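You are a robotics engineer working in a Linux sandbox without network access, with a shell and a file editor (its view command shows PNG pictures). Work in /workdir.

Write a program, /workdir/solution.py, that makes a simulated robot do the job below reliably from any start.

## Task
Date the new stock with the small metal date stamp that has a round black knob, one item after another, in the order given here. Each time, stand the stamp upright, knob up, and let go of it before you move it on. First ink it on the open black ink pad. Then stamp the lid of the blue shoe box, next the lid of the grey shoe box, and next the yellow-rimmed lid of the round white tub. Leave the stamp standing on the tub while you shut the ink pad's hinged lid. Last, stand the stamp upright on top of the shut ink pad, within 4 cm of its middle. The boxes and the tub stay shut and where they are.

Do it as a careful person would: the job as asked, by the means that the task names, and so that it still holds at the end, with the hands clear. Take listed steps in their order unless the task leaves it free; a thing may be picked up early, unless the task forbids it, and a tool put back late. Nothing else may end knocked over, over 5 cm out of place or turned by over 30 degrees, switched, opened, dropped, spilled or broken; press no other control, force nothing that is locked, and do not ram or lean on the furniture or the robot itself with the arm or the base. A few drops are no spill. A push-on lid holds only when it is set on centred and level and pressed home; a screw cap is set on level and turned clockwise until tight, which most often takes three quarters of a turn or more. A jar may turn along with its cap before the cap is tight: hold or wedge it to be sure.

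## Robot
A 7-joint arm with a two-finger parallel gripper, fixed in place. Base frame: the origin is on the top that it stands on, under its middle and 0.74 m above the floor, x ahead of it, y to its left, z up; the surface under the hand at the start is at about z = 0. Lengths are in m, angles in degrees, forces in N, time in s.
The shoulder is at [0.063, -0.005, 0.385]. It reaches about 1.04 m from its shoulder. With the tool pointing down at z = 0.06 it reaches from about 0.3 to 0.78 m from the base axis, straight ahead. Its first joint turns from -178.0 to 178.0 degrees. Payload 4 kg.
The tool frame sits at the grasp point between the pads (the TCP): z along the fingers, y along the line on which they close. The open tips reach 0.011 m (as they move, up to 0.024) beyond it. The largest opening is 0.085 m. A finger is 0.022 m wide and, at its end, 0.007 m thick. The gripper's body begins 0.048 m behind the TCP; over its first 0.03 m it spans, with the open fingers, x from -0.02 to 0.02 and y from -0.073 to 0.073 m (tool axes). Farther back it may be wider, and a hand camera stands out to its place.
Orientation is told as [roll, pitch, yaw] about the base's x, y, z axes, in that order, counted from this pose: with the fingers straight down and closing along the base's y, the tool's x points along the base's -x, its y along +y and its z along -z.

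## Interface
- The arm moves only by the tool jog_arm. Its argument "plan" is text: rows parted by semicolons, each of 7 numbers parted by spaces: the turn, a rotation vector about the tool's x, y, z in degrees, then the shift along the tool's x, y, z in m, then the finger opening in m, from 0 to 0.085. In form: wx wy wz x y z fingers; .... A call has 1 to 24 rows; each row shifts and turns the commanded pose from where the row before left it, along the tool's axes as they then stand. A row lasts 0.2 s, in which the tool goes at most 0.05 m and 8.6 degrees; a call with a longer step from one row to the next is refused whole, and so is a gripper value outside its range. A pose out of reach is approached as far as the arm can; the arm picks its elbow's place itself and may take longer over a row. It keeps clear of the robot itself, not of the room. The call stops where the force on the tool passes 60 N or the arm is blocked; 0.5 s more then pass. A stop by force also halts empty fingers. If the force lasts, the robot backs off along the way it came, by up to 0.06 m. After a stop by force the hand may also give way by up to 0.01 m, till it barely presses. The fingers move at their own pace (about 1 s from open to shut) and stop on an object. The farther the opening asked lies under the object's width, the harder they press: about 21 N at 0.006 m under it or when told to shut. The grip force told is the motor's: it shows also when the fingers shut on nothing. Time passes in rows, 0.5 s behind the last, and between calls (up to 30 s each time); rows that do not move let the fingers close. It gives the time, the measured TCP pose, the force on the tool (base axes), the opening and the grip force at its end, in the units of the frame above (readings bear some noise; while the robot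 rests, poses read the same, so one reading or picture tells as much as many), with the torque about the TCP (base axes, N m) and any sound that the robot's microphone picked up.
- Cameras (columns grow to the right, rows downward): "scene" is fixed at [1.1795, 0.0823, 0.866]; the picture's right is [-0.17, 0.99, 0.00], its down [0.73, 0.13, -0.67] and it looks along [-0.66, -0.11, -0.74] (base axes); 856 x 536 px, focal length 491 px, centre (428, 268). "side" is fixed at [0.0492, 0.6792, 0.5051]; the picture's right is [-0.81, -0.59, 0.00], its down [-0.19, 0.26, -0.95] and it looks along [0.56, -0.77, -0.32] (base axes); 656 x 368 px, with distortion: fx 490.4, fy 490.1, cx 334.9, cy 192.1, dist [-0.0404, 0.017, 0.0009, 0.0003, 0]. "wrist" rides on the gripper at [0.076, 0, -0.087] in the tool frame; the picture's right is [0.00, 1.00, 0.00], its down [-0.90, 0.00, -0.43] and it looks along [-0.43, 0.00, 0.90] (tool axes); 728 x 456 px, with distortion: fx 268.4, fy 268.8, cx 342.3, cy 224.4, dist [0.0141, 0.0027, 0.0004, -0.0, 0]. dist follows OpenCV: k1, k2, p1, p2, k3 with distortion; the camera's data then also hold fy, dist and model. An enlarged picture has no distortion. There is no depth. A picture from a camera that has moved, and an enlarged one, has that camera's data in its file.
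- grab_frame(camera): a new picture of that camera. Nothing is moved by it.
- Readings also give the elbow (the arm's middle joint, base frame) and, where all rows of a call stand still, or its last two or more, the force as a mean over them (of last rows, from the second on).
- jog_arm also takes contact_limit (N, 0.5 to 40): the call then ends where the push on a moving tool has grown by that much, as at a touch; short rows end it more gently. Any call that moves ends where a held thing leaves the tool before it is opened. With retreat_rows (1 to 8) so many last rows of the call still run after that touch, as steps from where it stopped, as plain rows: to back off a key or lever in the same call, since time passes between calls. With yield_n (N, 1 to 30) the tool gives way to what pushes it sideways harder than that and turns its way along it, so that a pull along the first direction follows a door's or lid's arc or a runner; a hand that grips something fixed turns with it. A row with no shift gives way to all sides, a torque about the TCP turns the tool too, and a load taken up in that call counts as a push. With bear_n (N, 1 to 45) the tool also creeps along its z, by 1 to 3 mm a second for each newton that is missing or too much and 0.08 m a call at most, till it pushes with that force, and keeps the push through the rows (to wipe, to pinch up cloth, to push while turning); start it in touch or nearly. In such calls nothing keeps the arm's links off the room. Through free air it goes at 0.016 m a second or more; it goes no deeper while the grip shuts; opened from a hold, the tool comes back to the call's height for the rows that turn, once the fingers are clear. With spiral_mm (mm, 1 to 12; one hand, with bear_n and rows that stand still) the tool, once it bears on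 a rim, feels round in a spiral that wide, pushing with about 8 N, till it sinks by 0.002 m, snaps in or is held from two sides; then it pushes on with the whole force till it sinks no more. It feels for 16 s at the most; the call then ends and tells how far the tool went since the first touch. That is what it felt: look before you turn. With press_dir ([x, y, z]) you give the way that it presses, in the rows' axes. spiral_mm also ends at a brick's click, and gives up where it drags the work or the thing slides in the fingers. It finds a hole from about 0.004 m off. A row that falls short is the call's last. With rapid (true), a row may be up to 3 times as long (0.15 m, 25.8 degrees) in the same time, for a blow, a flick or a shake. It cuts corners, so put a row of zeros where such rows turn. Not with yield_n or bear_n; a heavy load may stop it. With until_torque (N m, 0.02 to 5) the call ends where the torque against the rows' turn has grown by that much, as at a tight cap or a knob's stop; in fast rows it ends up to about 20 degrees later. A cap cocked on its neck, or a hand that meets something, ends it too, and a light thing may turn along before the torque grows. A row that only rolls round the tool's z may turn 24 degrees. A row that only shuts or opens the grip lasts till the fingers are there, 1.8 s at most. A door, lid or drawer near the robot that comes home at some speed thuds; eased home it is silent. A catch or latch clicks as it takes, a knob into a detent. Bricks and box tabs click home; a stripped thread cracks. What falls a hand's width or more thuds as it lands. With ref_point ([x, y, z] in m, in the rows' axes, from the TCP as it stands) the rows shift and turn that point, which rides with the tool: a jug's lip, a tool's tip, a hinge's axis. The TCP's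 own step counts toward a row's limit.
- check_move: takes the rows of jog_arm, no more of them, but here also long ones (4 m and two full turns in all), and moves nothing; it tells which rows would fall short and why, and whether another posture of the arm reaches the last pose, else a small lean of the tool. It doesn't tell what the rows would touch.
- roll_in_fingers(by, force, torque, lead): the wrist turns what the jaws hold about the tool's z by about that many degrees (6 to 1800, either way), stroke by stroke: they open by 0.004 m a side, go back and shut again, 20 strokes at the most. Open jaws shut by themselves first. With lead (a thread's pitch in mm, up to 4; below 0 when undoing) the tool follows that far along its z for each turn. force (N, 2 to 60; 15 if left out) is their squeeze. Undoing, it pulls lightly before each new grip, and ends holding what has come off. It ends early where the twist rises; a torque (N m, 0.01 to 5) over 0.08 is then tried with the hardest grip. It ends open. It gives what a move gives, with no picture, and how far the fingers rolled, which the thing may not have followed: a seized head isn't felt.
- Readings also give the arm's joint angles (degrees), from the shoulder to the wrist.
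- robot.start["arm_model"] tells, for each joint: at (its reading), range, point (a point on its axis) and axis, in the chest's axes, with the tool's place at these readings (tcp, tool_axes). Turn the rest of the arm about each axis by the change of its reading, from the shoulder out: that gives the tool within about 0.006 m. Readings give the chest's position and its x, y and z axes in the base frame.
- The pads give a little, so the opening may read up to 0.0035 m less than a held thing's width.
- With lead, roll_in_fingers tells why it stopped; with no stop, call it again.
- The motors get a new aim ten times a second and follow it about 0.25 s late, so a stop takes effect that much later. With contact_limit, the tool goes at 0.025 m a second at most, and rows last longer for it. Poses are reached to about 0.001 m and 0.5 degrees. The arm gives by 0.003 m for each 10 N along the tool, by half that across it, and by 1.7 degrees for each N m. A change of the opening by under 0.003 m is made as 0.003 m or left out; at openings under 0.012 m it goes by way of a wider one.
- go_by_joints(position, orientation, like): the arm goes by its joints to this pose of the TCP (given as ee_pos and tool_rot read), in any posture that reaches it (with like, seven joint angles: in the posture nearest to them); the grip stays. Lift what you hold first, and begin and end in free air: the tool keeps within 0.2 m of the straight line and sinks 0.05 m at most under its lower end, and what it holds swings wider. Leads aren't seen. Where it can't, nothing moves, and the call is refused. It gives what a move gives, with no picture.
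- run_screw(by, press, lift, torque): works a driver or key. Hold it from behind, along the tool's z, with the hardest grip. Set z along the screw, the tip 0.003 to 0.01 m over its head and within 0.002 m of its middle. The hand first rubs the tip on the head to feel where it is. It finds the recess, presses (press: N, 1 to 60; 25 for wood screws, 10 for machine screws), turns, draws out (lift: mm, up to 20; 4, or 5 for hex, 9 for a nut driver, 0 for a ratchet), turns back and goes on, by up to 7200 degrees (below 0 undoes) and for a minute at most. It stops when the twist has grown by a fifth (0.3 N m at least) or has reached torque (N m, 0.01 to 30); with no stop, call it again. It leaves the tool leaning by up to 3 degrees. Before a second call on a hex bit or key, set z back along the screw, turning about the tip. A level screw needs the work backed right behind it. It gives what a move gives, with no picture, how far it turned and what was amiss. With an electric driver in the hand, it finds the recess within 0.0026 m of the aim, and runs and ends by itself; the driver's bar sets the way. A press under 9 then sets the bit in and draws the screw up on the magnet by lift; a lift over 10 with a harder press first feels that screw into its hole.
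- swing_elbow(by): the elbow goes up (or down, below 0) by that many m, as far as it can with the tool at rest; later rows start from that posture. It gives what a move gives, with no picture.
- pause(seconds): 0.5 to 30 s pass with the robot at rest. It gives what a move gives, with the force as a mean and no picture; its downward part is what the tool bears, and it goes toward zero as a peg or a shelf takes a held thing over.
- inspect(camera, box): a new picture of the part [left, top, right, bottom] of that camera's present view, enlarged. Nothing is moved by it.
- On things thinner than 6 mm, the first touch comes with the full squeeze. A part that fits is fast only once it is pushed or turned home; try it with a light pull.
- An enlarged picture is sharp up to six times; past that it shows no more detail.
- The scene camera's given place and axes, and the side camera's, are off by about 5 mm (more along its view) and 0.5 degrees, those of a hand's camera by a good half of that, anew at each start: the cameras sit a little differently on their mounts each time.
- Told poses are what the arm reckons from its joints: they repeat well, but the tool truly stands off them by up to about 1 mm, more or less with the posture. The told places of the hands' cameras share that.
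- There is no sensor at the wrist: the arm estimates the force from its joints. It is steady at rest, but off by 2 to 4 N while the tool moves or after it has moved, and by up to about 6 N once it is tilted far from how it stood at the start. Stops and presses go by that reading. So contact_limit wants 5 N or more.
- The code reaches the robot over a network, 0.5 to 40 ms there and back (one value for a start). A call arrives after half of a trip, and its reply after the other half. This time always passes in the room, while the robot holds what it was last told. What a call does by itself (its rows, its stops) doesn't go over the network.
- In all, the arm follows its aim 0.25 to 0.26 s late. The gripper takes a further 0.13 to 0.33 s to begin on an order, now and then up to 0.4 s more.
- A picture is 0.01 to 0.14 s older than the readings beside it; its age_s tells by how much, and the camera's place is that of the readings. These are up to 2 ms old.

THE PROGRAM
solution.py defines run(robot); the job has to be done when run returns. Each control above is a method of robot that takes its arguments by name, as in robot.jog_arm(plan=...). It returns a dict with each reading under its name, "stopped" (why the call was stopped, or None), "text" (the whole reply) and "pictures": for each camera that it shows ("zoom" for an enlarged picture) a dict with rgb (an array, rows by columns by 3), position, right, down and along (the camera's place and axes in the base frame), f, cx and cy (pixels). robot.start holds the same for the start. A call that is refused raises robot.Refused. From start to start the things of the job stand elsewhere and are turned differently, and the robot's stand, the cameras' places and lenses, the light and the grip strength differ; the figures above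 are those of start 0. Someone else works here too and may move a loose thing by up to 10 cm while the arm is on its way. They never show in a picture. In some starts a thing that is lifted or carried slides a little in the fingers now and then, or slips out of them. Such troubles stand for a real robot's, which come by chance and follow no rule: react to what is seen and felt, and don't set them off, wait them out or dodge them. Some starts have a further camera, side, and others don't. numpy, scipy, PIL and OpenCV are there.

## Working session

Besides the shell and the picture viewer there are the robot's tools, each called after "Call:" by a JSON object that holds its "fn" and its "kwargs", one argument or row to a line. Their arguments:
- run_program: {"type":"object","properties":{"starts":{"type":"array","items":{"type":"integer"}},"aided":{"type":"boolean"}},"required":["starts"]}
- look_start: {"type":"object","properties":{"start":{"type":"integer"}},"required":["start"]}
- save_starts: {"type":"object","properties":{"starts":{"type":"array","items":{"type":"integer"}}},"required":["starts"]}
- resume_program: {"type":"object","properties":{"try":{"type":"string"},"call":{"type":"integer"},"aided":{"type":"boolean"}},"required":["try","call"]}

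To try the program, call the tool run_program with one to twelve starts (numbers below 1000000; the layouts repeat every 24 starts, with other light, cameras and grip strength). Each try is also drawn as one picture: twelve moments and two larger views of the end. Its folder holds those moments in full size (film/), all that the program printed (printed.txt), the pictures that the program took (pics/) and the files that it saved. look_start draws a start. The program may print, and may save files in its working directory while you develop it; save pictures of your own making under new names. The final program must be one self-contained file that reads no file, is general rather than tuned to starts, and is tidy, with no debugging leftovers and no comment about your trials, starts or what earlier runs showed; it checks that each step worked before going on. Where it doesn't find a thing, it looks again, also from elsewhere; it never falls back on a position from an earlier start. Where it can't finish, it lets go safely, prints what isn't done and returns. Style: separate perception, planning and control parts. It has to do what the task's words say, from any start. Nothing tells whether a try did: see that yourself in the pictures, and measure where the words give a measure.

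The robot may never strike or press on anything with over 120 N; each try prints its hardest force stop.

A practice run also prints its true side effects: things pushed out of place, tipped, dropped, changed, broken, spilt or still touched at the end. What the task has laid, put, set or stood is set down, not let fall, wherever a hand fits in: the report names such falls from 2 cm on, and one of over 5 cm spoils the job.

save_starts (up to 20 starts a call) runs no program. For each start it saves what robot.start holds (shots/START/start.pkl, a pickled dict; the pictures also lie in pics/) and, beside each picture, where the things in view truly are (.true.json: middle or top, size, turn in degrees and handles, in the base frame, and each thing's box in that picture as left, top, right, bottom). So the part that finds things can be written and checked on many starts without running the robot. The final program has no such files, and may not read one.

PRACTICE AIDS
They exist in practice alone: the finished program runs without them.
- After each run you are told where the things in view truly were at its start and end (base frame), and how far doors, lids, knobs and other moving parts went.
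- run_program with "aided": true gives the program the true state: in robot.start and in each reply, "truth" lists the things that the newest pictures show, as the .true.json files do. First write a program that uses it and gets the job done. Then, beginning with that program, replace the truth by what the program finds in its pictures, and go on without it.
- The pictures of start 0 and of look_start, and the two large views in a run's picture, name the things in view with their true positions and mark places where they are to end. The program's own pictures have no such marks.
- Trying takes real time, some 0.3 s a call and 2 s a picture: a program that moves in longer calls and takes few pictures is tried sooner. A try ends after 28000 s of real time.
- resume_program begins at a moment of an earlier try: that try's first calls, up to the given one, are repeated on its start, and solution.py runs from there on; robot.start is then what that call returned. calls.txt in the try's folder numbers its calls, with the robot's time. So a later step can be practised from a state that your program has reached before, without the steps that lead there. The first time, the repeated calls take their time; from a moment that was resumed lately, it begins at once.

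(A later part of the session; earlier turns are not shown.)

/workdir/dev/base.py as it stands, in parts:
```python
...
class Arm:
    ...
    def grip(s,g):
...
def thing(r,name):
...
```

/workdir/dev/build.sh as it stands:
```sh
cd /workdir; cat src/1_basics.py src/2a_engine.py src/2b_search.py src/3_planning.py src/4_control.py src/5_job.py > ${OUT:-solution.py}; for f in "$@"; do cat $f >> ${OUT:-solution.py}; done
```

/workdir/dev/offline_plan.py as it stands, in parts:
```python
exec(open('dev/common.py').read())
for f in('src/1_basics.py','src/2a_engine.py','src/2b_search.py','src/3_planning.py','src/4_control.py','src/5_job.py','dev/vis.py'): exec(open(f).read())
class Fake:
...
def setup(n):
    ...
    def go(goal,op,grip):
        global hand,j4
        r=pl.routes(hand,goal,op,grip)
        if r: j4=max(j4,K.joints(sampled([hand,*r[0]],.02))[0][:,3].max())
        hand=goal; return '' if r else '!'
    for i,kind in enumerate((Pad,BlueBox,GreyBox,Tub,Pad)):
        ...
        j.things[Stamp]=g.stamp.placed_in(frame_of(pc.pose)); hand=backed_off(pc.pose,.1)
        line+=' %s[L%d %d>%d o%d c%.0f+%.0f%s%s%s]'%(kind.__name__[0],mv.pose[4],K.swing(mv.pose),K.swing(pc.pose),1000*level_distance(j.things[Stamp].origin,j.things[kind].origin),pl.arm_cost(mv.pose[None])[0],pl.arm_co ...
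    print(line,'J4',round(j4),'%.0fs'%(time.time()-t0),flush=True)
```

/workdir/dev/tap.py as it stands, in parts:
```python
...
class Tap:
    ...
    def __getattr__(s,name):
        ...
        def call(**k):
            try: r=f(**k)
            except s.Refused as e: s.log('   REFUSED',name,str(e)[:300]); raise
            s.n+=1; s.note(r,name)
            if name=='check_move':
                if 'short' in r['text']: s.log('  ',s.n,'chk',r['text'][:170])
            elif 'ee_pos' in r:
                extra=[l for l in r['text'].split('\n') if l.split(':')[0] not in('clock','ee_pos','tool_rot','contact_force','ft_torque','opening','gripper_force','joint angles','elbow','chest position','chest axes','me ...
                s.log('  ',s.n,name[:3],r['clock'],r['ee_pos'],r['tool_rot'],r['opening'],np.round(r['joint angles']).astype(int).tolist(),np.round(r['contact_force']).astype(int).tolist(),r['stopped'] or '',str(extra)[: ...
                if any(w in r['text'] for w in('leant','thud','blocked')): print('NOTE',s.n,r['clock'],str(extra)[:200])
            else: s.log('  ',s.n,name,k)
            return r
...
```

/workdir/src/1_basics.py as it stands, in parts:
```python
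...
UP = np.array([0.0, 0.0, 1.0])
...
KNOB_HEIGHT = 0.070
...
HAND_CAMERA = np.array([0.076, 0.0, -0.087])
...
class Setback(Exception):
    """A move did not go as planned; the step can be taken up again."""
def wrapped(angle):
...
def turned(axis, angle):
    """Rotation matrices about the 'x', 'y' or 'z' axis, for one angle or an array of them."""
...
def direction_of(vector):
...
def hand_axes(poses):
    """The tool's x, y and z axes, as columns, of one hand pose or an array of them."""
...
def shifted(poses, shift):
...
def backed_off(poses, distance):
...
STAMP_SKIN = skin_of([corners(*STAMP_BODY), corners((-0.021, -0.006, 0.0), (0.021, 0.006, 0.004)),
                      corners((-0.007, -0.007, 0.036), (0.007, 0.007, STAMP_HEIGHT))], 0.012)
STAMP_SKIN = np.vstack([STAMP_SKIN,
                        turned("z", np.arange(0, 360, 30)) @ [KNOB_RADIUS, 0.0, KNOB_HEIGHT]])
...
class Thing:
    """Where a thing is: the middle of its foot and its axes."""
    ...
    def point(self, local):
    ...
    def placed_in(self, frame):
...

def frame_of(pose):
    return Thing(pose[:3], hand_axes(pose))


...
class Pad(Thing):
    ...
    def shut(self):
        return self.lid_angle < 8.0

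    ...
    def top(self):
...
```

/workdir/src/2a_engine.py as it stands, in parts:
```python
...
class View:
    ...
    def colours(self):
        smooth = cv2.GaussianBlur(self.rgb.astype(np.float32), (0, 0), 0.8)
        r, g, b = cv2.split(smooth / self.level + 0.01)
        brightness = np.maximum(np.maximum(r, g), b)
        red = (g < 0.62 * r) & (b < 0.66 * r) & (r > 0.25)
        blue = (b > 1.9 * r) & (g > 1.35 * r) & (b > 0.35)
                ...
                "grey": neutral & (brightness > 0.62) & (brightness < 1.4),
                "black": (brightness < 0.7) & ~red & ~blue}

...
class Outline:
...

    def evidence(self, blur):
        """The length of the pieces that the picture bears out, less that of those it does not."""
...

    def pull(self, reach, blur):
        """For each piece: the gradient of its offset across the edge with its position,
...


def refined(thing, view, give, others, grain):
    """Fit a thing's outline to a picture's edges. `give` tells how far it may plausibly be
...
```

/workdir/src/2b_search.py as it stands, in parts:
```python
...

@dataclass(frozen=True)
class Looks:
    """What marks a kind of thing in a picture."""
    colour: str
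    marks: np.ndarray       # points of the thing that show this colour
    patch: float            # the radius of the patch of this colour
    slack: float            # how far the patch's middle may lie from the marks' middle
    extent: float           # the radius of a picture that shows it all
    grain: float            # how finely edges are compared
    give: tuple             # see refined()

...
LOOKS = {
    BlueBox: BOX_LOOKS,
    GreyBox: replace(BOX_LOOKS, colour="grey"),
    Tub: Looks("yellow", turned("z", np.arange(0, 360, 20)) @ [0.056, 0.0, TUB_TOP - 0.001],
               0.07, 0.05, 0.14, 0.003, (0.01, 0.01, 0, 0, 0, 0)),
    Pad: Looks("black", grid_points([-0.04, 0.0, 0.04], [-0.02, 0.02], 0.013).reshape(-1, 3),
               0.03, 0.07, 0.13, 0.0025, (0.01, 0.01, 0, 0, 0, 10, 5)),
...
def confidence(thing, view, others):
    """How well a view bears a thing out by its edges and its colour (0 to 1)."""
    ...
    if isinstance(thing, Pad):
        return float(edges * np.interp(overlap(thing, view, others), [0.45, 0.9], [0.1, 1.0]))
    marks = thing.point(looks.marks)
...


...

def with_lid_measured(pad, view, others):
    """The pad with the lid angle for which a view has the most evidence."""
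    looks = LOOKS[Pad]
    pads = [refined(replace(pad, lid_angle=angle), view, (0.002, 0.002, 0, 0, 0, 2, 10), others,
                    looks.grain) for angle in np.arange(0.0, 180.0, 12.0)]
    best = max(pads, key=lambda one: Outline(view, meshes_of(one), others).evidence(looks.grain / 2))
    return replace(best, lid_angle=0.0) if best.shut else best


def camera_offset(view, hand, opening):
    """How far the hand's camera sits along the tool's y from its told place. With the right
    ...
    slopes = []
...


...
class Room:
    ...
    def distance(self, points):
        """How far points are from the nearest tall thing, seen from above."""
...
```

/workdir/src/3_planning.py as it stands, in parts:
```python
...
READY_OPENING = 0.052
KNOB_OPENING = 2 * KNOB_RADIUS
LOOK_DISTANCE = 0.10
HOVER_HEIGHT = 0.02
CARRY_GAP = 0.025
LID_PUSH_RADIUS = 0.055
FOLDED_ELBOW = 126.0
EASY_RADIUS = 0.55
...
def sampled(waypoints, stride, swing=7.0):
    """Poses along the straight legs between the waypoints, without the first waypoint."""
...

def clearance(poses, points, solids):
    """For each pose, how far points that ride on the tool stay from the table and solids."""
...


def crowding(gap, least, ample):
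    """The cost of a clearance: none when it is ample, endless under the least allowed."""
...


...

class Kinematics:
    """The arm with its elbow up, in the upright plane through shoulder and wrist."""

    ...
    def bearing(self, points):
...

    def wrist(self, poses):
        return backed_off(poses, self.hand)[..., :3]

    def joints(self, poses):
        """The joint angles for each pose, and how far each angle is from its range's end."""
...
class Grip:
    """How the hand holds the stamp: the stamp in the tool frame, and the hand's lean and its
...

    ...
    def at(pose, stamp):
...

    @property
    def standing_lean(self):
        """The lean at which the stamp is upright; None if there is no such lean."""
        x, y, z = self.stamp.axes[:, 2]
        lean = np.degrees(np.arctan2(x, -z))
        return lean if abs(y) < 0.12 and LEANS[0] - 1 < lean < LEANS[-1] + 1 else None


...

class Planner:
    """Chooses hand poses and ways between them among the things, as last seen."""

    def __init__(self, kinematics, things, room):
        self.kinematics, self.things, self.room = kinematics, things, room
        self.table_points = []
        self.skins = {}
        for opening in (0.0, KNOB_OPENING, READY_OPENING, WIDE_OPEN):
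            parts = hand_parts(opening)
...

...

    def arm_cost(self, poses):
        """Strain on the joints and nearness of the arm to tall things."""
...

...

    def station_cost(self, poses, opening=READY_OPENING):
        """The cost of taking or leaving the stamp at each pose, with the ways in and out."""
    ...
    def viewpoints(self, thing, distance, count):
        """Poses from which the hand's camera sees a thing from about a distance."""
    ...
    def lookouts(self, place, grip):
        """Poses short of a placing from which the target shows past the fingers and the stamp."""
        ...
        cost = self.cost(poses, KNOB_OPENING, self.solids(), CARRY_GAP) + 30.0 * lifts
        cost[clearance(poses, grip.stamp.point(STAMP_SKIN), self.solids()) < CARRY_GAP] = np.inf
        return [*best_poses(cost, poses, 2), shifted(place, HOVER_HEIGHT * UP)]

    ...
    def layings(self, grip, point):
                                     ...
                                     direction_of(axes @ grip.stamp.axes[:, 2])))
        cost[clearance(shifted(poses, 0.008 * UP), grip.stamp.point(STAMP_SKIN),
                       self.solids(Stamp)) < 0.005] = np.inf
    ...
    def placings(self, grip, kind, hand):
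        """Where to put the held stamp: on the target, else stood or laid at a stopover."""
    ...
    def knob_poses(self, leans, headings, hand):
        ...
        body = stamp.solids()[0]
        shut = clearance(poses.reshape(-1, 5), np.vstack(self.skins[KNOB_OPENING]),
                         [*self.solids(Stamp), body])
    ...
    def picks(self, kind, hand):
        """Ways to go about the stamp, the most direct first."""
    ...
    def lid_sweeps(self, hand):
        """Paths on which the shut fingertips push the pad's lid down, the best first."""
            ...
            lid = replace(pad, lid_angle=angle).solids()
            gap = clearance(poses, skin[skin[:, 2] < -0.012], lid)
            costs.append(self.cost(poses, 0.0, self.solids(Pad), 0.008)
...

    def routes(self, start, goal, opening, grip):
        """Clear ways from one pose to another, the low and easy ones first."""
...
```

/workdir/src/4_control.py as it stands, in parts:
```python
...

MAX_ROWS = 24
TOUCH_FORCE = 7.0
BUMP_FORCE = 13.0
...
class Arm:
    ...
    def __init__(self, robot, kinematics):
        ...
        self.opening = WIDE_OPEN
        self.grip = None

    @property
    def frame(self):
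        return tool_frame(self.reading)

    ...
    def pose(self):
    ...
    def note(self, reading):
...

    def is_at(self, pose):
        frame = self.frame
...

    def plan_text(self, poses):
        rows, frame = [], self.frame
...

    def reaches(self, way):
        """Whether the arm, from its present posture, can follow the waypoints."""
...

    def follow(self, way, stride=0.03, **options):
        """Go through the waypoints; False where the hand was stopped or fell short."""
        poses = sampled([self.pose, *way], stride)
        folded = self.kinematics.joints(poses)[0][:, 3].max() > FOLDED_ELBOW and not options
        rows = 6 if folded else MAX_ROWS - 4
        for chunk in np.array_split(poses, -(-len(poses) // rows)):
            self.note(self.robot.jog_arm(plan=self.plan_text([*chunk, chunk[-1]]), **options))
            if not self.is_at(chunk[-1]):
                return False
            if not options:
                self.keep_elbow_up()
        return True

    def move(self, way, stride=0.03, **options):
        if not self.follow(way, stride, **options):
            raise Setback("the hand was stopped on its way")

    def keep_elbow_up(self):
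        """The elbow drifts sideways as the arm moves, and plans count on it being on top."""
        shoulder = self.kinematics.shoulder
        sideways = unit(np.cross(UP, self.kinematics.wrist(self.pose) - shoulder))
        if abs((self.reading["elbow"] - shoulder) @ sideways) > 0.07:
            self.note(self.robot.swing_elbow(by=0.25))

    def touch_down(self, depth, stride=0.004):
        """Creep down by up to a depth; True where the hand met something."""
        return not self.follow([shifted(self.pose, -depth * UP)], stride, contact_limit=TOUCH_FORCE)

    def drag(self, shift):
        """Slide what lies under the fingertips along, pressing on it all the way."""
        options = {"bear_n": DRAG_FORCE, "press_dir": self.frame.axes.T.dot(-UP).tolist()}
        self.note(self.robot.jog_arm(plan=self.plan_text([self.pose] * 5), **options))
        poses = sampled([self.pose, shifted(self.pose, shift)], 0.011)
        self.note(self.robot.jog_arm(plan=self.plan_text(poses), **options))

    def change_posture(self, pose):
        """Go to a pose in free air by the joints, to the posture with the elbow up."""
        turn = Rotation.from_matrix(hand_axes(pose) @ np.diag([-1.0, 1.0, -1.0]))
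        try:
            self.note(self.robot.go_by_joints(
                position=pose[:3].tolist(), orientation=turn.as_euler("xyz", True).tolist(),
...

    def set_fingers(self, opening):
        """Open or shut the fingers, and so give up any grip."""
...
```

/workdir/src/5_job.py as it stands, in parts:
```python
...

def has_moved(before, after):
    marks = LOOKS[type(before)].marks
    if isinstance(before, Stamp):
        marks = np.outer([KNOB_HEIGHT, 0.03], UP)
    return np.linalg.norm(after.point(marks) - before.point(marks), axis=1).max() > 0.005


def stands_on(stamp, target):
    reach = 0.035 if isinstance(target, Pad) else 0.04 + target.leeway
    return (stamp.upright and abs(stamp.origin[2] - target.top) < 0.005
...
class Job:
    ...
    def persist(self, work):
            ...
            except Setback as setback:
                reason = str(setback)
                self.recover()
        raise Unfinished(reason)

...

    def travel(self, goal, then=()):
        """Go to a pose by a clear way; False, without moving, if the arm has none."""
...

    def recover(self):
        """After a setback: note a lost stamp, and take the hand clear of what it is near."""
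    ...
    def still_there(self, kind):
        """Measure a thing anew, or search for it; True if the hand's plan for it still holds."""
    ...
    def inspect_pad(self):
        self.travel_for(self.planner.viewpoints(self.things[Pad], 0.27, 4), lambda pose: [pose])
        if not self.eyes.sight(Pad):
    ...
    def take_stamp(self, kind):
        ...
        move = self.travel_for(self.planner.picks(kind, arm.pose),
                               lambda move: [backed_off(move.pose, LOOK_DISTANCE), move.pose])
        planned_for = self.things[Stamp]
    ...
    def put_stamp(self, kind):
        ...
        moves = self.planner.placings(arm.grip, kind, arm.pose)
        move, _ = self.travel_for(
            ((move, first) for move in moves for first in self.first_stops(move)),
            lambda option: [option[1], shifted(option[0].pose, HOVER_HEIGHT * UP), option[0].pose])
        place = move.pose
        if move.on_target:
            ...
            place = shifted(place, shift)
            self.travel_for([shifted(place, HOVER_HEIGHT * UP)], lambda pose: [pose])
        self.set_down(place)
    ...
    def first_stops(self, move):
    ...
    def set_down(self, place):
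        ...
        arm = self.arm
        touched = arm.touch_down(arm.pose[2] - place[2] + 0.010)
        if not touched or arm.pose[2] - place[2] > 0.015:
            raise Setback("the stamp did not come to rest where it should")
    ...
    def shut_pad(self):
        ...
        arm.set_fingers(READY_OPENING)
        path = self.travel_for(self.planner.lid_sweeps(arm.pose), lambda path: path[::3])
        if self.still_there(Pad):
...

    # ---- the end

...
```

```bash
cd /workdir; python - <<'EOF'
def edit(p,pairs):
    s=open(p).read()
    for a,b in pairs:
        if isinstance(a,tuple):
            i=s.index(a[0]); j=s.index(a[1],i) if a[1] else len(s); s=s[:i]+b+s[j:]
        else:
            assert s.count(a)==1,(p,a,s.count(a)); s=s.replace(a,b)
    open(p,'w').write(s)
import inspect
open('dev/ed.py','w').write('''def edit(p,pairs):
    p='/workdir/src/'+p; s=open(p).read()
    for a,b in pairs:
        if isinstance(a,tuple):
            assert s.count(a[0])==1,(p,a[0],s.count(a[0]))
            i=s.index(a[0]); j=s.index(a[1],i) if a[1] else len(s); s=s[:i]+b+s[j:]
        else:
            assert s.count(a)==1,(p,a,s.count(a)); s=s.replace(a,b)
    open(p,'w').write(s)
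''')
EOF
cp -r src /tmp/src_before_joint; python - <<'EOF'
exec(open('/workdir/dev/ed.py').read())
edit('1_basics.py',[
("    return Thing(pose[:3], hand_axes(pose))","    return Thing(poses[..., :3], hand_axes(poses))"),
("def frame_of(pose):","def frame_of(poses):"),
("return self.lid_angle < 8.0","return self.lid_angle < 15.0"),
])
edit('2a_engine.py',[
('''                "black": (brightness < 0.7) & ~red & ~blue}''','''                "black": (brightness < 0.7) & ~red & ~blue,
                "dark": (brightness < 1.0) & ~red & ~blue}'''),
])
edit('2b_search.py',[
('Pad: Looks("black"','Pad: Looks("dark"'),
("[0.45, 0.9], [0.1, 1.0]","[0.45, 0.93], [0.1, 1.0]"),
(("def with_lid_measured(","def camera_offset("),'''def with_lid_measured(pad, view, others):
    """The pad with the side of its hinge and the lid angle that a view bears out best."""
    pads = [refined(replace(pad, axes=pad.axes @ turned("z", turn), lid_angle=angle), view,
                    (0.003, 0.003, 0, 0, 0, 2, 8), others, LOOKS[Pad].grain)
            for turn in (0.0, 180.0) for angle in np.arange(0.0, 180.0, 18.0)]
    best = max(pads, key=lambda one: confidence(one, view, others))
    return replace(best, lid_angle=0.0) if best.shut else best


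'''),
])
s=open('/workdir/src/2a_engine.py').read(); i=s.index("    def evidence("); j=s.index("    def pull("); open('/workdir/src/2a_engine.py','w').write(s[:i]+s[j:])

edit('3_planning.py',[
(("def clearance(","def crowding("),'''def clearance(hands, points, solids):
    """For each of the hand's frames, how far points that ride on it stay from table and solids."""
    axes = hands.axes.transpose(0, 2, 1)
    placed = hands.origin[:, None] + points @ axes
    spine = hands.origin[:, None] + np.linspace(0.03, -0.3, 6)[:, None] * axes[:, None, 2]
    gap = placed[..., 2].min(axis=1)
    for solid in solids:
        close = solid.distance(spine).min(axis=1) < 0.15
        gap[close] = np.minimum(gap[close], solid.distance(placed[close]).min(axis=1))
    return gap


'''),
(("    def wrist(self, poses):","@dataclass(frozen=True)\nclass Grip"),'''    def postures(self, poses):
        """The joint angles for each pose, with the wrist the way round that twists it least."""
        reach = backed_off(poses, self.hand)[..., :3] - self.shoulder
        upper, fore = self.upper_arm, self.forearm
        cos_elbow = ((reach ** 2).sum(axis=-1) - upper ** 2 - fore ** 2) / (2 * upper * fore)
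        elbow = np.arccos(np.clip(cos_elbow, -1.0, 1.0))
        pitch = (np.arctan2(np.linalg.norm(reach[:, :2], axis=-1), reach[:, 2])
                 - np.arctan2(fore * np.sin(elbow), upper + fore * np.cos(elbow)))
        swing, pitch, elbow = direction_of(reach), np.degrees(pitch), np.degrees(elbow)
        forearm = turned("z", swing) @ turned("y", pitch + elbow)
        rest = forearm.transpose(0, 2, 1) @ hand_axes(poses) @ turned("z", 180.0)
        twist = -direction_of(rest[:, :, 2])
        bend = np.degrees(np.arccos(np.clip(rest[:, 2, 2], -1.0, 1.0)))
        roll = -np.degrees(np.arctan2(rest[:, 2, 1], -rest[:, 2, 0]))
        angles = np.stack([swing, pitch, 0 * swing, elbow, twist, bend, roll], axis=-1)
        return np.where((np.abs(twist) + np.abs(roll) > 200.0)[:, None], flipped(angles), angles)

    def both_postures(self, pose):
        posture = self.postures(pose[None])[0]
        return posture, flipped(posture)

    def forward(self, postures):
        """The elbow, the wrist and the hand's frame for each posture."""
        swing, pitch, _, elbow, twist, bend, roll = postures.T
        upper_arm = turned("z", swing) @ turned("y", pitch)
        forearm = upper_arm @ turned("y", elbow)
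        axes = forearm @ turned("z", -twist) @ turned("y", bend) @ turned("z", 180.0 - roll)
        elbows = self.shoulder + self.upper_arm * upper_arm[..., 2]
        wrists = elbows + self.forearm * forearm[..., 2]
        return elbows, wrists, Thing(wrists + self.hand * axes[..., 2], axes)

    def strain(self, postures):
        """The cost of each posture: it grows near the joints' ends and is endless past them."""
        room, elbow = np.minimum(postures - self.low, self.high - postures), postures[:, 3]
        least = np.array([5.0, 5.0, 0.0, 2.0, 10.0, 4.0, 10.0])
        ample = np.array([20.0, 20.0, 1.0, 10.0, 80.0, 20.0, 80.0])
        cost = (2.0 * (np.maximum(1.0 - room / ample, 0.0) ** 2).sum(axis=-1)
                + 4.0 * np.maximum(1.0 - elbow / 45.0, 0.0) ** 2
                + 3.0 * np.maximum((elbow - FOLDED_ELBOW) / 8.0, 0.0) ** 2)
        return np.where((room < least).any(axis=-1) | (elbow < 12.0), np.inf, cost)


'''),
("FOLDED_ELBOW = 126.0","FOLDED_ELBOW = 122.0"),
("class Kinematics:",'''def flipped(postures):
    """The same poses with the wrist the other way round."""
    return wrapped(postures * [1, 1, 1, 1, 1, -1, 1] + [0, 0, 0, 0, 180, 0, 180])


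def steps_between(first, last, stride):
    """Postures from one to another, without the first; the last joint takes longer strides."""
    count = np.ceil(np.abs((last - first) * [1, 1, 1, 1, 1, 1, 0.5]).max() / stride)
    return np.linspace(first, last, max(int(count), 1) + 1)[1:]


class Kinematics:'''),
("class Planner:",'''@dataclass(frozen=True)
class Route:
    """A way to a goal: straight up, by the joints from one posture to another, straight down."""
    up: np.ndarray
    first: np.ndarray
    last: np.ndarray
    goal: np.ndarray


class Planner:'''),
("        self.table_points = []\n","        self.table_points = []\n        self.mishaps = []\n"),
(("    def arm_cost(self, poses):","    def station_cost("),'''    def arm_room(self, postures):
        """How far the arm stays from tall things in each posture."""
        elbows, wrists, hands = self.kinematics.forward(postures)
        camera = hands.origin + hands.axes @ (HAND_CAMERA * [0.7, 0.0, 1.0])
        points = np.vstack([np.linspace(elbows, wrists, 4), np.linspace(wrists, hands.origin, 4),
                            [camera, 0.6 * elbows + 0.4 * self.kinematics.shoulder]])
        return self.room.distance(points).min(axis=0)

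    def arm_cost(self, postures):
        return self.kinematics.strain(postures) + 3 * crowding(self.arm_room(postures), 0.04, 0.13)

    def cost(self, poses, opening, solids, least=0.005):
        """Strain, nearness to things, and likeness to poses at which something went wrong."""
        cost = self.arm_cost(self.kinematics.postures(poses))
        for mishap in self.mishaps:
            cost += 3.0 * (np.abs(poses - mishap) < [0.05, 0.05, 0.05, 18.0, 12.0]).all(axis=1)
        fingers, rest = self.skins[opening]
        for points, limits in ((fingers, (least - 0.003, 0.012)), (rest, (least, 0.035))):
            usable = np.isfinite(cost)
            cost[usable] += crowding(clearance(frame_of(poses[usable]), points, solids), *limits)
        return cost

'''),
("        cost[clearance(poses, grip.stamp.point(STAMP_SKIN), self.solids()) < CARRY_GAP] = np.inf\n",
 "        load = grip.stamp.point(STAMP_SKIN)\n        cost[clearance(frame_of(poses), load, self.solids()) < CARRY_GAP] = np.inf\n"),
("cost[clearance(shifted(poses, 0.008 * UP), grip","cost[clearance(frame_of(shifted(poses, 0.008 * UP)), grip"),
("shut = clearance(poses.reshape(-1, 5), np","shut = clearance(frame_of(poses.reshape(-1, 5)), np"),
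("gap = clearance(poses, skin[skin","gap = clearance(frame_of(poses), skin[skin"),
(("    def routes(self, start",None),'''    def route(self, start, posture, goal, opening, grip):
        """A low and easy way from a pose, taken in a posture, to another; None if none is clear."""
        kinematics, solids = self.kinematics, self.solids()
        points = np.vstack([*self.skins[KNOB_OPENING], grip.stamp.point(STAMP_SKIN)] if grip
                           else self.skins[opening])
        ends = np.array([start, goal])
        least_gap = min(clearance(frame_of(ends), points, solids).min() - 0.002, CARRY_GAP)
        least_room = min(self.arm_room(kinematics.postures(ends)).min() - 0.01, 0.06)
        best = np.inf, None
        for height in np.arange(ends[:, 2].min(), 0.45, 0.015):
            up, over = (shifted(pose, max(height - pose[2], 0.0) * UP) for pose in ends)
            upright = np.vstack([sampled([start, up], 0.015), sampled([goal, over], 0.015)])
            rise = 15.0 * (up[2] + over[2] - ends[:, 2].sum())
            if rise > best[0] or clearance(frame_of(upright), points, solids).min() < least_gap:
                break
            first = min(kinematics.both_postures(up), key=lambda one: np.abs(one - posture).sum())
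            for last in kinematics.both_postures(over):
                path = np.vstack([first, steps_between(first, last, 2.0)])
                room = self.arm_room(path).min()
                gap = clearance(kinematics.forward(path)[2], points, solids).min()
                cost = (rise + kinematics.strain(last[None])[0] + np.abs(last - first).max() / 100
                        + crowding(gap, CARRY_GAP - 0.003, 0.06) + crowding(room, least_room, 0.13))
                if cost < best[0] and (first[3] > 5.0 or up[2] == start[2]):
                    best = cost, Route(up, first, last, goal)
        return best[1]


'''),
])
edit('4_control.py',[
("        self.grip = None\n\n    @property\n    def frame","        self.grip = None\n        self.aim = self.pose\n\n    @property\n    def frame"),
("    @property\n    def holds_knob","    @property\n    def posture(self):\n        return np.array(self.reading[\"joint angles\"])\n\n    @property\n    def holds_knob"),
(("    def is_at(self, pose):","    def plan_text"),'''    def is_at(self, goal):
        frame = self.frame
        turn = Rotation.from_matrix(frame.axes.T @ goal.axes).magnitude()
        return turn < 0.03 and np.linalg.norm(frame.origin - goal.origin) < 0.004

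'''),
(("    def reaches(self, way):","    def touch_down("),'''    def follow(self, way, stride=0.03, **options):
        """Go straight through the waypoints; False where the hand was stopped or fell short."""
        self.aim = way[-1]
        poses = sampled([self.pose, *way], stride)
        for chunk in np.array_split(poses, -(-len(poses) // MAX_ROWS)):
            for rows in (chunk, None):
                rows = sampled([self.pose, chunk[-1]], stride)[:MAX_ROWS] if rows is None else rows
                self.note(self.robot.jog_arm(plan=self.plan_text([*rows, rows[-1]]), **options))
                if self.reading["stopped"]:
                    return False
                if self.is_at(frame_of(chunk[-1])):
                    break
            else:
                return False
        return True

    def move(self, way, stride=0.03, **options):
        if not self.follow(way, stride, **options):
            raise Setback("the hand was stopped on its way")

    def take_posture(self, posture):
        """Go by the joints. Unlike straight moves, this keeps the elbow on top."""
        hand = self.kinematics.forward(posture)[2]
        turn = Rotation.from_matrix(hand.axes @ np.diag([-1.0, 1.0, -1.0]))
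        try:
            self.note(self.robot.go_by_joints(position=hand.origin.tolist(), like=posture.tolist(),
                                              orientation=turn.as_euler("xyz", True).tolist()))
        except self.robot.Refused as refusal:
            raise Setback("the arm cannot take the posture that was planned") from refusal
        if self.reading["stopped"]:
            raise Setback("the arm was stopped on its way")

    def travel(self, route):
        if not self.is_at(frame_of(route.up)):
            self.move([route.up])
        self.aim = route.goal
        for posture in steps_between(route.first, route.last, JOINT_STRIDE):
            self.take_posture(posture)
        if not self.is_at(frame_of(route.goal)):
            self.move([route.goal])

'''),
(("    def change_posture(","    def set_fingers("),""),
("MAX_ROWS = 24\n","MAX_ROWS = 22\nJOINT_STRIDE = 30.0\n"),
])
edit('5_job.py',[
(("def has_moved(","def stands_on("),'''def has_moved(before, after):
    """Whether a thing is too far from where it was thought to be to go on with a plan for it."""
    marks, allowed = LOOKS[type(before)].marks, 0.02
    if isinstance(before, Stamp):
        marks, allowed = np.outer([KNOB_HEIGHT, 0.03], UP), 0.007
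    return np.linalg.norm(after.point(marks) - before.point(marks), axis=1).max() > allowed


'''),
("                reason = str(setback)\n","                reason = str(setback)\n                self.planner.mishaps.append(self.arm.aim)\n"),
(("    def travel(self, goal","    def recover("),'''    def travel(self, goal):
        """Go to a pose by a clear way; False, without moving, if the arm has none."""
        arm = self.arm
        route = self.planner.route(arm.pose, arm.posture, goal, arm.opening, arm.grip)
        if route:
            arm.travel(route)
        return bool(route)

    def travel_for(self, options, start_of=lambda pose: pose):
        """Go to the start of the first option to which there is a way, and give that option."""
        for option in options:
            if self.travel(start_of(option)):
                return option
        self.go_home()
        raise Setback("there is no way to reach it")

    def go_home(self, turn=0.0):
        """Go high over the middle of the things."""
        arm = self.arm
        places = [thing.origin for thing in self.things.values() if not isinstance(thing, Box)]
        home = self.planner.home(self.kinematics.bearing(np.mean(places or [arm.pose[:3]], axis=0))
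                                 + turn)
        if not self.travel(home):
            arm.follow([shifted(arm.pose, max(0.3 - arm.pose[2], 0.0) * UP)])
            arm.follow([np.r_[home[:3], arm.pose[3:]]])
            arm.take_posture(self.kinematics.postures(home[None])[0])

'''),
("self.planner.viewpoints(self.things[Pad], 0.27, 4), lambda pose: [pose])","self.planner.viewpoints(self.things[Pad], 0.27, 4))"),
("lambda move: [backed_off(move.pose, LOOK_DISTANCE), move.pose])","lambda move: backed_off(move.pose, LOOK_DISTANCE))"),
(("        move, _ = self.travel_for(","        place = move.pose"),'''        options = ((move, stop) for move in moves for stop in self.first_stops(move))
        move, _ = self.travel_for(options, lambda option: option[1])
'''),
("self.travel_for([shifted(place, HOVER_HEIGHT * UP)], lambda pose: [pose])","self.travel_for([shifted(place, HOVER_HEIGHT * UP)])"),
("""        touched = arm.touch_down(arm.pose[2] - place[2] + 0.010)
        if not touched or arm.pose[2] - place[2] > 0.015:""","""        touched = arm.touch_down(arm.pose[2] - place[2] + 0.020)
        if not (touched and -0.008 < arm.pose[2] - place[2] < 0.015):"""),
(("        path = self.travel_for(self.planner.lid_sweeps","    # ---- the end"),'''        path = self.travel_for(self.planner.lid_sweeps(arm.pose), lambda path: path[0])
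        planned_for = self.things[Pad]
        if self.still_there(Pad):
            arm.set_fingers(0.0)
            arm.move(shifted(path[1:], self.things[Pad].origin - planned_for.origin), 0.005,
                     contact_limit=BUMP_FORCE)
            arm.touch_down(0.020, 0.001)
            self.things[Pad] = replace(self.things[Pad], lid_angle=0.0)
            arm.move([shifted(arm.pose, 0.08 * UP)], 0.02)
            arm.set_fingers(READY_OPENING)
        return False

'''),
])
EOF
python - <<'EOF'
p='/workdir/dev/offline_plan.py'; s=open(p).read()
s=s.replace("""        r=pl.routes(hand,goal,op,grip)
        if r: j4=max(j4,K.joints(sampled([hand,*r[0]],.02))[0][:,3].max())
        hand=goal; return '' if r else '!'""","""        global post
        r=pl.route(hand,post,goal,op,grip)
        if r: j4=max(j4,r.first[3],r.last[3]); post=r.last; fl=np.abs(r.last-r.first)[4]>120
        hand=goal; return ('F' if fl else '') if r else '!'""").replace("; j4=0\n","; j4=0; post=K.postures(hand[None])[0]\n    assert np.allclose(K.forward(post)[2].axes,hand_axes(hand)) and np.allclose(K.forward(flipped(post))[2].origin,hand[:3])\n").replace("pl.arm_cost(mv.pose[None])","pl.arm_cost(K.postures(mv.pose[None]))").replace("pl.arm_cost(pc.pose[None])","pl.arm_cost(K.postures(pc.pose[None]))")
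open(p,'w').write(s)
EOF
export OMP_NUM_THREADS=1; (python dev/offline_plan.py 0 10 > /tmp/a.txt 2>&1 &  python dev/offline_plan.py 10 20 > /tmp/b.txt 2>&1; wait); cat /tmp/a.txt /tmp/b.txt
```

```text
0 [2, 13, 4, 7, 3]  P[L-20 40>-20 o0 c0+0] B[L25 20>0 o0 c0+0] G[L35 0>-50 o0 c0+0F] T[L35 -50>-30 o0 c0+0] lid(-25,-10)F P[L15 -20>-20 o0 c0+0] J4 124 9s
1 [5, 8, 2, 4, 14]  P[L-30 0>-60 o0 c0+0] B[L-35 -50>140 o0 c0+1F] G[L25 -20>-60 o0 c1+1!] T[L25 -60>-10 o0 c1+0F] lid(-89,-10) P[L30 -30>50 o0 c0+0] J4 125 10s
2 [9, 7, 7, 9, 13]  P[L10 90>70 o0 c0+1] B[L25 60>20 o0 c0+0] G[L20 20>-30 o59 c0+0] T[L50 -110>10 o0 c1+0F] lid(58,10) P[L50 10>30 o0 c0+0] J4 126 9s
3 [13, 3, 7, 7, 8]  P[L-20 -60>-60 o0 c0+0] B[L15 -60>-10 o0 c0+0] G[L25 40>-70 o0 c0+1F] T[L25 -70>0 o0 c1+0F] lid(-48,-10) P[L30 20>70 o0 c0+0] J4 123 9s
4 [9, 8, 9, 16, 2]  P[L-20 -30>-50 o0 c0+0] B[L25 50>10 o0 c0+0] G[L25 10>-39 o0 c0+0] T[L40 -50>0 o0 c0+0] lid(11,0) P[L40 10>20 o0 c0+0] J4 124 9s
5 [9, 4, 6, 7, 9]  P[L-30 0>-130 o0 c0+0F] B[L50 50>-10 o0 c0+0] G[L50 -10>-40 o0 c0+0F] T[L70 -40>0 o0 c0+0] lid(-57,30) P[L65 0>0 o0 c1+0] J4 126 8s
6 [1, 7, 4, 6, 0]  P[L-10 0>10 o0 c0+0] B[L25 40>-50 o0 c0+0] G[L25 -50>-80 o0 c0+1] T[L20 -80>-40 o0 c1+0F] lid(-31,0) P[L0 -30>-30 o0 c0+0] J4 122 11s
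7 [15, 6, 14, 19, 18]  P[L25 40>30 o0 c0+0] B[L-10 0>0 o0 c0+0] G[L-20 0>-79 o0 c0+0] T[L-20 -79>-39 o0 c0+0] lid(-110,0) P[L0 -40>-40 o0 c0+0] J4 124 12s
8 [6, 3, 6, 8, 5]  P[L-20 -80>30 o0 c0+0] B[L25 0>0 o0 c0+0] G[L25 10>-60 o0 c0+0] T[L45 -70>0 o0 c1+0] lid(24,-10) P[L40 0>-20 o0 c1+0] J4 132 10s
9 [6, 3, 8, 0, 4]  P[L-15 -70>0 o0 c0+0] B[L20 10>10 o0 c0+0] G[L15 0>-70 o0 c0+0] T[L25 -80>-10 o0 c0+0] lid(-7,0) P[L25 0>10 o0 c0+0] J4 122 10s
10 [4, 6, 3, 4, 4]  P[L-20 -80>-40 o0 c0+0] B[L0 -40>-40 o0 c0+0] G[L-15 -50>-60 o29 c0+1] T[L-15 -60>-49 o0 c1+0] lid(-60,10) P[L5 -39>-40 o0 c0+0] J4 120 11s
11 [8, 7, 3, 6, 4]  P[L-10 -80>-40 o0 c1+0] B[L30 -40>-10 o0 c0+0] G[L35 -30>-60 o0 c0+0] T[L35 -60>-40 o0 c0+0] lid(-41,-10) P[L15 -40>-20 o0 c0+0] J4 123 9s
12 [9, 14, 8, 11, 5]  P[L-20 60>10 o0 c0+0] B[L30 70>0 o0 c0+0] G[L40 -29>-49 o0 c0+0] T[L35 -50>-10 o0 c0+0] lid(8,-10) P[L35 -10>70 o0 c0+0F] J4 122 9s
13 [13, 16, 12, 5, 19]  P[L-25 -50>0 o0 c0+0] B[L35 40>0 o0 c0+0] G[L45 -30>-50 o0 c0+0] T[L25 -70>-20 o0 c0+0] lid(8,-10) P[L20 -10>0 o0 c0+0] J4 124 10s
14 [6, 6, 5, 6, 6]  P[L5 -80>-70 o0 c0+0] B[L15 -70>0 o0 c0+0] G[L20 20>-70 o0 c0+0] T[L20 -70>0 o0 c0+0] lid(-8,0) P[L25 10>9 o0 c0+0] J4 123 10s
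15 [7, 3, 5, 3, 4]  P[L-20 -60>-70 o0 c1+0] B[L20 60>-30 o0 c0+0] G[L20 -30>-60 o29 c0+1] T[L20 -60>10 o0 c1+0] lid(17,30) P[L20 29>40 o0 c0+0] J4 122 10s
16 [13, 2, 11, 12, 11]  P[L-30 50>100 o0 c0+0] B[L35 40>0 o0 c0+0F] G[L35 0>-50 o0 c0+0F] T[L60 -60>0 o0 c0+0] lid(-7,0) P[L60 0>-20 o0 c0+0] J4 128 9s
17 [11, 15, 9, 7, 2]  P[L-25 80>0 o0 c0+0] B[L20 60>10 o0 c0+0] G[L25 -30>-70 o0 c0+0] T[L30 -70>-10 o0 c1+0] lid(-17,0) P[L30 -10>70 o0 c0+0F] J4 123 9s
18 [8, 3, 10, 15, 17]  P[L30 50>50 o0 c0+0] B[L20 59>0 o0 c0+0] G[L30 0>-60 o0 c0+1F] T[L30 -60>-10 o0 c1+0F] lid(71,10) P[L15 10>30 o0 c0+0] J4 122 10s
19 [11, 8, 12, 2, 1]  P[L10 70>40 o0 c0+0] B[L20 10>-10 o0 c0+0] G[L25 -20>-70 o0 c0+1] T[L35 -70>0 o0 c0+0] lid(-64,0) P[L35 0>-40 o0 c0+0] J4 126 10s
```

```bash
cd /workdir; cat > dev/d2.py <<'EOF'
exec(open('dev/offline_plan.py').read().split("if __name__")[0])
np.set_printoptions(precision=3,suppress=True,linewidth=200)
for n in map(int,sys.argv[1:]):
    j,err=setup(n); pl=j.planner; K=j.kinematics
    hand=pl.viewpoints(j.things[Pad],.27,4)[0]; post=K.postures(hand[None])[0]
    def go(goal,op,grip,tag):
        global hand,post
        r=pl.route(hand,post,goal,op,grip)
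        if not r:
            print(n,tag,'from',hand,post.round(),'to',goal,K.postures(goal[None])[0].round())
            for last in K.both_postures(goal):
                P=steps_between(post,last,15); print(np.c_[P.round(),K.forward(P)[2].origin,pl.arm_room(P),K.strain(P),clearance(K.forward(P)[2],np.vstack(pl.skins[READY_OPENING]),pl.solids())])
        else: post=r.last
        hand=goal
    for i,kind in enumerate((Pad,BlueBox,GreyBox,Tub)):
        mv=next(pl.picks(kind,hand)); go(backed_off(mv.pose,.1),READY_OPENING,None,'pick'); hand=mv.pose
        g=Grip.at(mv.pose,j.things.pop(Stamp)); pc=next(pl.placings(g,kind,hand)); lo=pl.lookouts(pc.pose,g); go(lo[0],0.,g,'look'); go(shifted(pc.pose,.02*UP),0.,g,'hover')
        j.things[Stamp]=g.stamp.placed_in(frame_of(pc.pose)); hand=backed_off(pc.pose,.1)
EOF
OMP_NUM_THREADS=1 python dev/d2.py 1
```

```text
1 pick from [  0.791  -0.227   0.272 119.961 -35.   ] [ -10.   64.    0.   40. -148.  -56.  -63.] to [  0.788  -0.25    0.281 -40.039  25.   ] [-15.  54.  -0.  48.  13.  55. -30.]
[[ -11.      63.       0.      41.    -134.     -46.     -60.       0.867   -0.318    0.299    0.06     0.495    0.092]
 [ -11.      62.       0.      42.    -119.     -36.     -57.       0.912   -0.33     0.361    0.05     0.199    0.313]
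 [ -12.      61.       0.      42.    -104.     -26.     -54.       0.952   -0.316    0.414    0.028    0.04     0.352]
 [ -12.      60.       0.      43.     -90.     -16.     -51.       0.983   -0.281    0.449    0.02     0.006    0.388]
 [ -12.      60.       0.      44.     -75.      -5.     -48.       1.001   -0.236    0.461    0.02     0.002    0.408]
 [ -13.      59.       0.      45.     -60.       5.     -45.       1.004   -0.192    0.448    0.036    0.       0.396]
 [ -13.      58.       0.      45.     -46.      15.     -42.       0.989   -0.16     0.415    0.058    0.       0.371]
 [ -14.      57.       0.      46.     -31.      25.     -39.       0.958   -0.148    0.371    0.089    0.       0.331]
 [ -14.      56.       0.      47.     -17.      35.     -36.       0.912   -0.16     0.327    0.13     0.       0.289]
 [ -14.      55.       0.      47.      -2.      45.     -33.       0.853   -0.196    0.293    0.149    0.       0.079]
 [ -15.      54.      -0.      48.      13.      55.     -30.       0.788   -0.25     0.281    0.12     0.       0.068]]
[[ -11.      63.       0.      41.    -151.     -56.     -37.       0.815   -0.274    0.244    0.11     0.991    0.017]
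 [ -12.      61.       0.      42.    -153.     -56.     -10.       0.811   -0.272    0.248    0.11     1.064    0.019]
 [ -12.      60.       0.      43.    -155.     -56.      17.       0.807   -0.268    0.253    0.11     1.144    0.025]
 [ -13.      59.       0.      44.    -158.     -56.      43.       0.803   -0.265    0.258    0.11     1.231    0.033]
 [ -13.      58.       0.      45.    -160.     -55.      70.       0.799   -0.261    0.263    0.108    1.326    0.042]
 [ -14.      57.       0.      46.    -163.     -55.      96.       0.795   -0.258    0.269    0.102    1.426    0.051]
 [ -14.      56.       0.      47.    -165.     -55.     123.       0.791   -0.254    0.274    0.11     1.772    0.06 ]
 [ -15.      54.       0.      48.    -167.     -55.     150.       0.788   -0.25     0.281    0.12       inf    0.068]]
```

```bash
cd /workdir; sed -i "s/if any(w in r\['text'\] for w in('leant','thud','blocked'))/if any(w in r['text'] for w in('leant','blocked','left the'))/" dev/tap.py; bash dev/build.sh dev/tap.py
```

```text
(no output)
```

Call:
{"fn": "run_program", "kwargs": {
  "starts": [3,5,12],
  "aided": true
}}

```text
start 3: the program crashed; ended at 89 s after 62 calls; force stops 0; side effects: dater is still touched; picture: runs/009_start3/film.png
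truly, at the start (base frame, m): date stamp middle [0.344, 0.186, 0.041], turned 44.0 degrees; ink pad middle [0.454, -0.007, 0.007], turned -152.0 degrees; box lid middle [0.77, -0.271, 0.102], turned 180.0 degrees; box lid middle [0.35, -0.271, 0.102], turned 180.0 degrees; lid middle [0.874, 0.107, 0.106], turned -64.0 degrees; ink pad lid middle [0.479, -0.055, 0.04], turned to 110.1 degrees (shut 0.0, open 180.0); shoe box middle [0.35, -0.271, 0.058], turned 180.0 degrees; trail shoe middle [-0.019, -0.338, 0.278], turned -89.0 degrees; green-striped trainer middle [-0.018, -0.33, 0.447], turned -90.0 degrees; mesh trainer middle [-0.029, -0.338, 0.101], turned -89.0 degrees; knit trainer middle [-0.029, -0.345, 0.623], turned -88.0 degrees
truly, at the end (base frame, m): date stamp middle [0.818, -0.253, 0.315], turned -13.0 degrees; ink pad middle [0.454, -0.007, 0.007], turned -152.0 degrees; box lid middle [0.77, -0.271, 0.102], turned 180.0 degrees; box lid middle [0.35, -0.271, 0.102], turned 180.0 degrees; lid middle [0.874, 0.107, 0.106], turned -64.0 degrees; ink pad lid middle [0.48, -0.055, 0.04], turned to 110.1 degrees (shut 0.0, open 180.0); shoe box middle [0.77, -0.271, 0.058], turned 180.0 degrees
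truly, parts that move: ink pad lid turns from 0 (shut) to 180 (open) degrees: 110.1 at the start, 110.1 to 110.1 on the way, 110.1 at the end
SETBACK 59 89.1 travel_for the arm cannot take the posture that was planned
Not done: stamp the grey box, stamp the tub, shut the ink pad, stand the stamp on the shut pad (row 1 steps farther than a row can; nothing moved).
Traceback (most recent call last):
  File "solution.py", line 1903, in run
    _run(tap)
    ~~~~^^^^^
  File "solution.py", line 1820, in run
    job.withdraw()
    ~~~~~~~~~~~~^^
  File "solution.py", line 1890, in g
    try: r=f(self,*a,**k)
           ~^^^^^^^^^^^^^
  File "solution.py", line 1798, in withdraw
    self.put_stamp(None)
    ~~~~~~~~~~~~~~^^^^^^
  File "solution.py", line 1890, in g
    try: r=f(self,*a,**k)
           ~^^^^^^^^^^^^^
  File "solution.py", line 1739, in put_stamp
    move, _ = self.travel_for(options, lambda option: option[1])
              ~~~~~~~~~~~~~~~^^^^^^^^^^^^^^^^^^^^^^^^^^^^^^^^^^^
  File "solution.py", line 1890, in g
    try: r=f(self,*a,**k)
           ~^^^^^^^^^^^^^
  File "solution.py", line 1590, in travel_for
    if self.travel(start_of(option)):
       ~~~~~~~~~~~^^^^^^^^^^^^^^^^^^
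  File "solution.py", line 1584, in travel
    arm.travel(route)
    ~~~~~~~~~~^^^^^^^
  File "solution.py", line 1495, in travel
    self.move([route.up])
    ~~~~~~~~~^^^^^^^^^^^^
  File "solution.py", line 1478, in move
    if not self.follow(way, stride, **options):
           ~~~~~~~~~~~^^^^^^^^^^^^^^^^^^^^^^^^
  File "solution.py", line 1468, in follow
    self.note(self.robot.jog_arm(plan=self.plan_text([*rows, rows[-1]]), **options))
              ~~~~~~~~~~~~~~~~~~^^^^^^^^^^^^^^^^^^^^^^^^^^^^^^^^^^^^^^^^^^^^^^^^^^^
  File "solution.py", line 1848, in call
    try: r=f(**k)
           ~^^^^^
Refused: row 1 steps farther than a row can; nothing moved

start 5: the program ran to its end; ended at 270 s after 167 calls; force stops 0; side effects: none; picture: runs/009_start5/film.png
truly, at the start (base frame, m): date stamp middle [0.346, 0.077, 0.041], turned -125.0 degrees; ink pad middle [0.846, 0.073, 0.007], turned 26.0 degrees; box lid middle [0.97, -0.22, 0.102], turned 180.0 degrees; box lid middle [0.55, -0.22, 0.102], turned 180.0 degrees; lid middle [1.053, 0.021, 0.106], turned -178.0 degrees; ink pad lid middle [0.822, 0.122, 0.04], turned to 110.1 degrees (shut 0.0, open 180.0); green-striped trainer middle [0.182, -0.331, 0.447], turned -90.0 degrees; shoe box middle [0.55, -0.22, 0.058], turned 180.0 degrees
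truly, at the end (base frame, m): date stamp middle [0.843, 0.07, 0.056], turned 24.0 degrees; ink pad middle [0.846, 0.073, 0.007], turned 26.0 degrees; box lid middle [0.97, -0.22, 0.102], turned 180.0 degrees; box lid middle [0.55, -0.22, 0.102], turned 180.0 degrees; lid middle [1.053, 0.021, 0.106], turned -178.0 degrees; ink pad lid middle [0.846, 0.073, 0.014], turned to -0.0 degrees (shut 0.0, open 180.0); soda crystals tub middle [1.053, 0.021, 0.054], turned -178.0 degrees; shoe box middle [0.55, -0.22, 0.058], turned 180.0 degrees; shoe box middle [0.97, -0.22, 0.058], turned 180.0 degrees
truly, parts that move: ink pad lid turns from 0 (shut) to 180 (open) degrees: 110.1 at the start, -0 to 110.1 on the way, -0 at the end
SETBACK 56 95.0 travel_for the hand was stopped on its way
SETBACK 108 170.3 travel_for the hand was stopped on its way
calls 167 pics 38 clock 270.4 cpu 24 {'take_stamp': 6, 'put_stamp': 7, 'drag_stamp': 0, 'find': 0, 'shut_pad': 2, 'go_home': 1}

start 12: the program ran to its end; ended at 698 s after 615 calls; force stops 0; side effects: none; picture: runs/009_start12/film.png
truly, at the start (base frame, m): date stamp middle [0.351, -0.098, 0.041], turned 19.0 degrees; ink pad middle [0.455, -0.035, 0.007], turned -88.0 degrees; box lid middle [0.861, -0.27, 0.102], turned 180.0 degrees; box lid middle [0.441, -0.27, 0.102], turned 180.0 degrees; lid middle [0.918, -0.018, 0.106], turned 59.0 degrees; ink pad lid middle [0.509, -0.033, 0.04], turned to 110.1 degrees (shut 0.0, open 180.0)
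truly, at the end (base frame, m): date stamp middle [0.915, -0.017, 0.151], turned -88.0 degrees; ink pad middle [0.455, -0.035, 0.007], turned -88.0 degrees; box lid middle [0.861, -0.27, 0.102], turned 180.0 degrees; box lid middle [0.441, -0.27, 0.102], turned 180.0 degrees; lid middle [0.918, -0.018, 0.106], turned 59.0 degrees; ink pad lid middle [0.51, -0.033, 0.04], turned to 110.1 degrees (shut 0.0, open 180.0); shoe box middle [0.441, -0.27, 0.058], turned 180.0 degrees
truly, parts that move: ink pad lid turns from 0 (shut) to 180 (open) degrees: 110.1 at the start, 110.1 to 110.1 on the way, 110.1 at the end
Not done: shut the ink pad, stand the stamp on the shut pad (it did not work out).
calls 615 pics 309 clock 698.5 cpu 233 {'take_stamp': 4, 'put_stamp': 4, 'drag_stamp': 0, 'find': 30, 'shut_pad': 30, 'go_home': 1}
```

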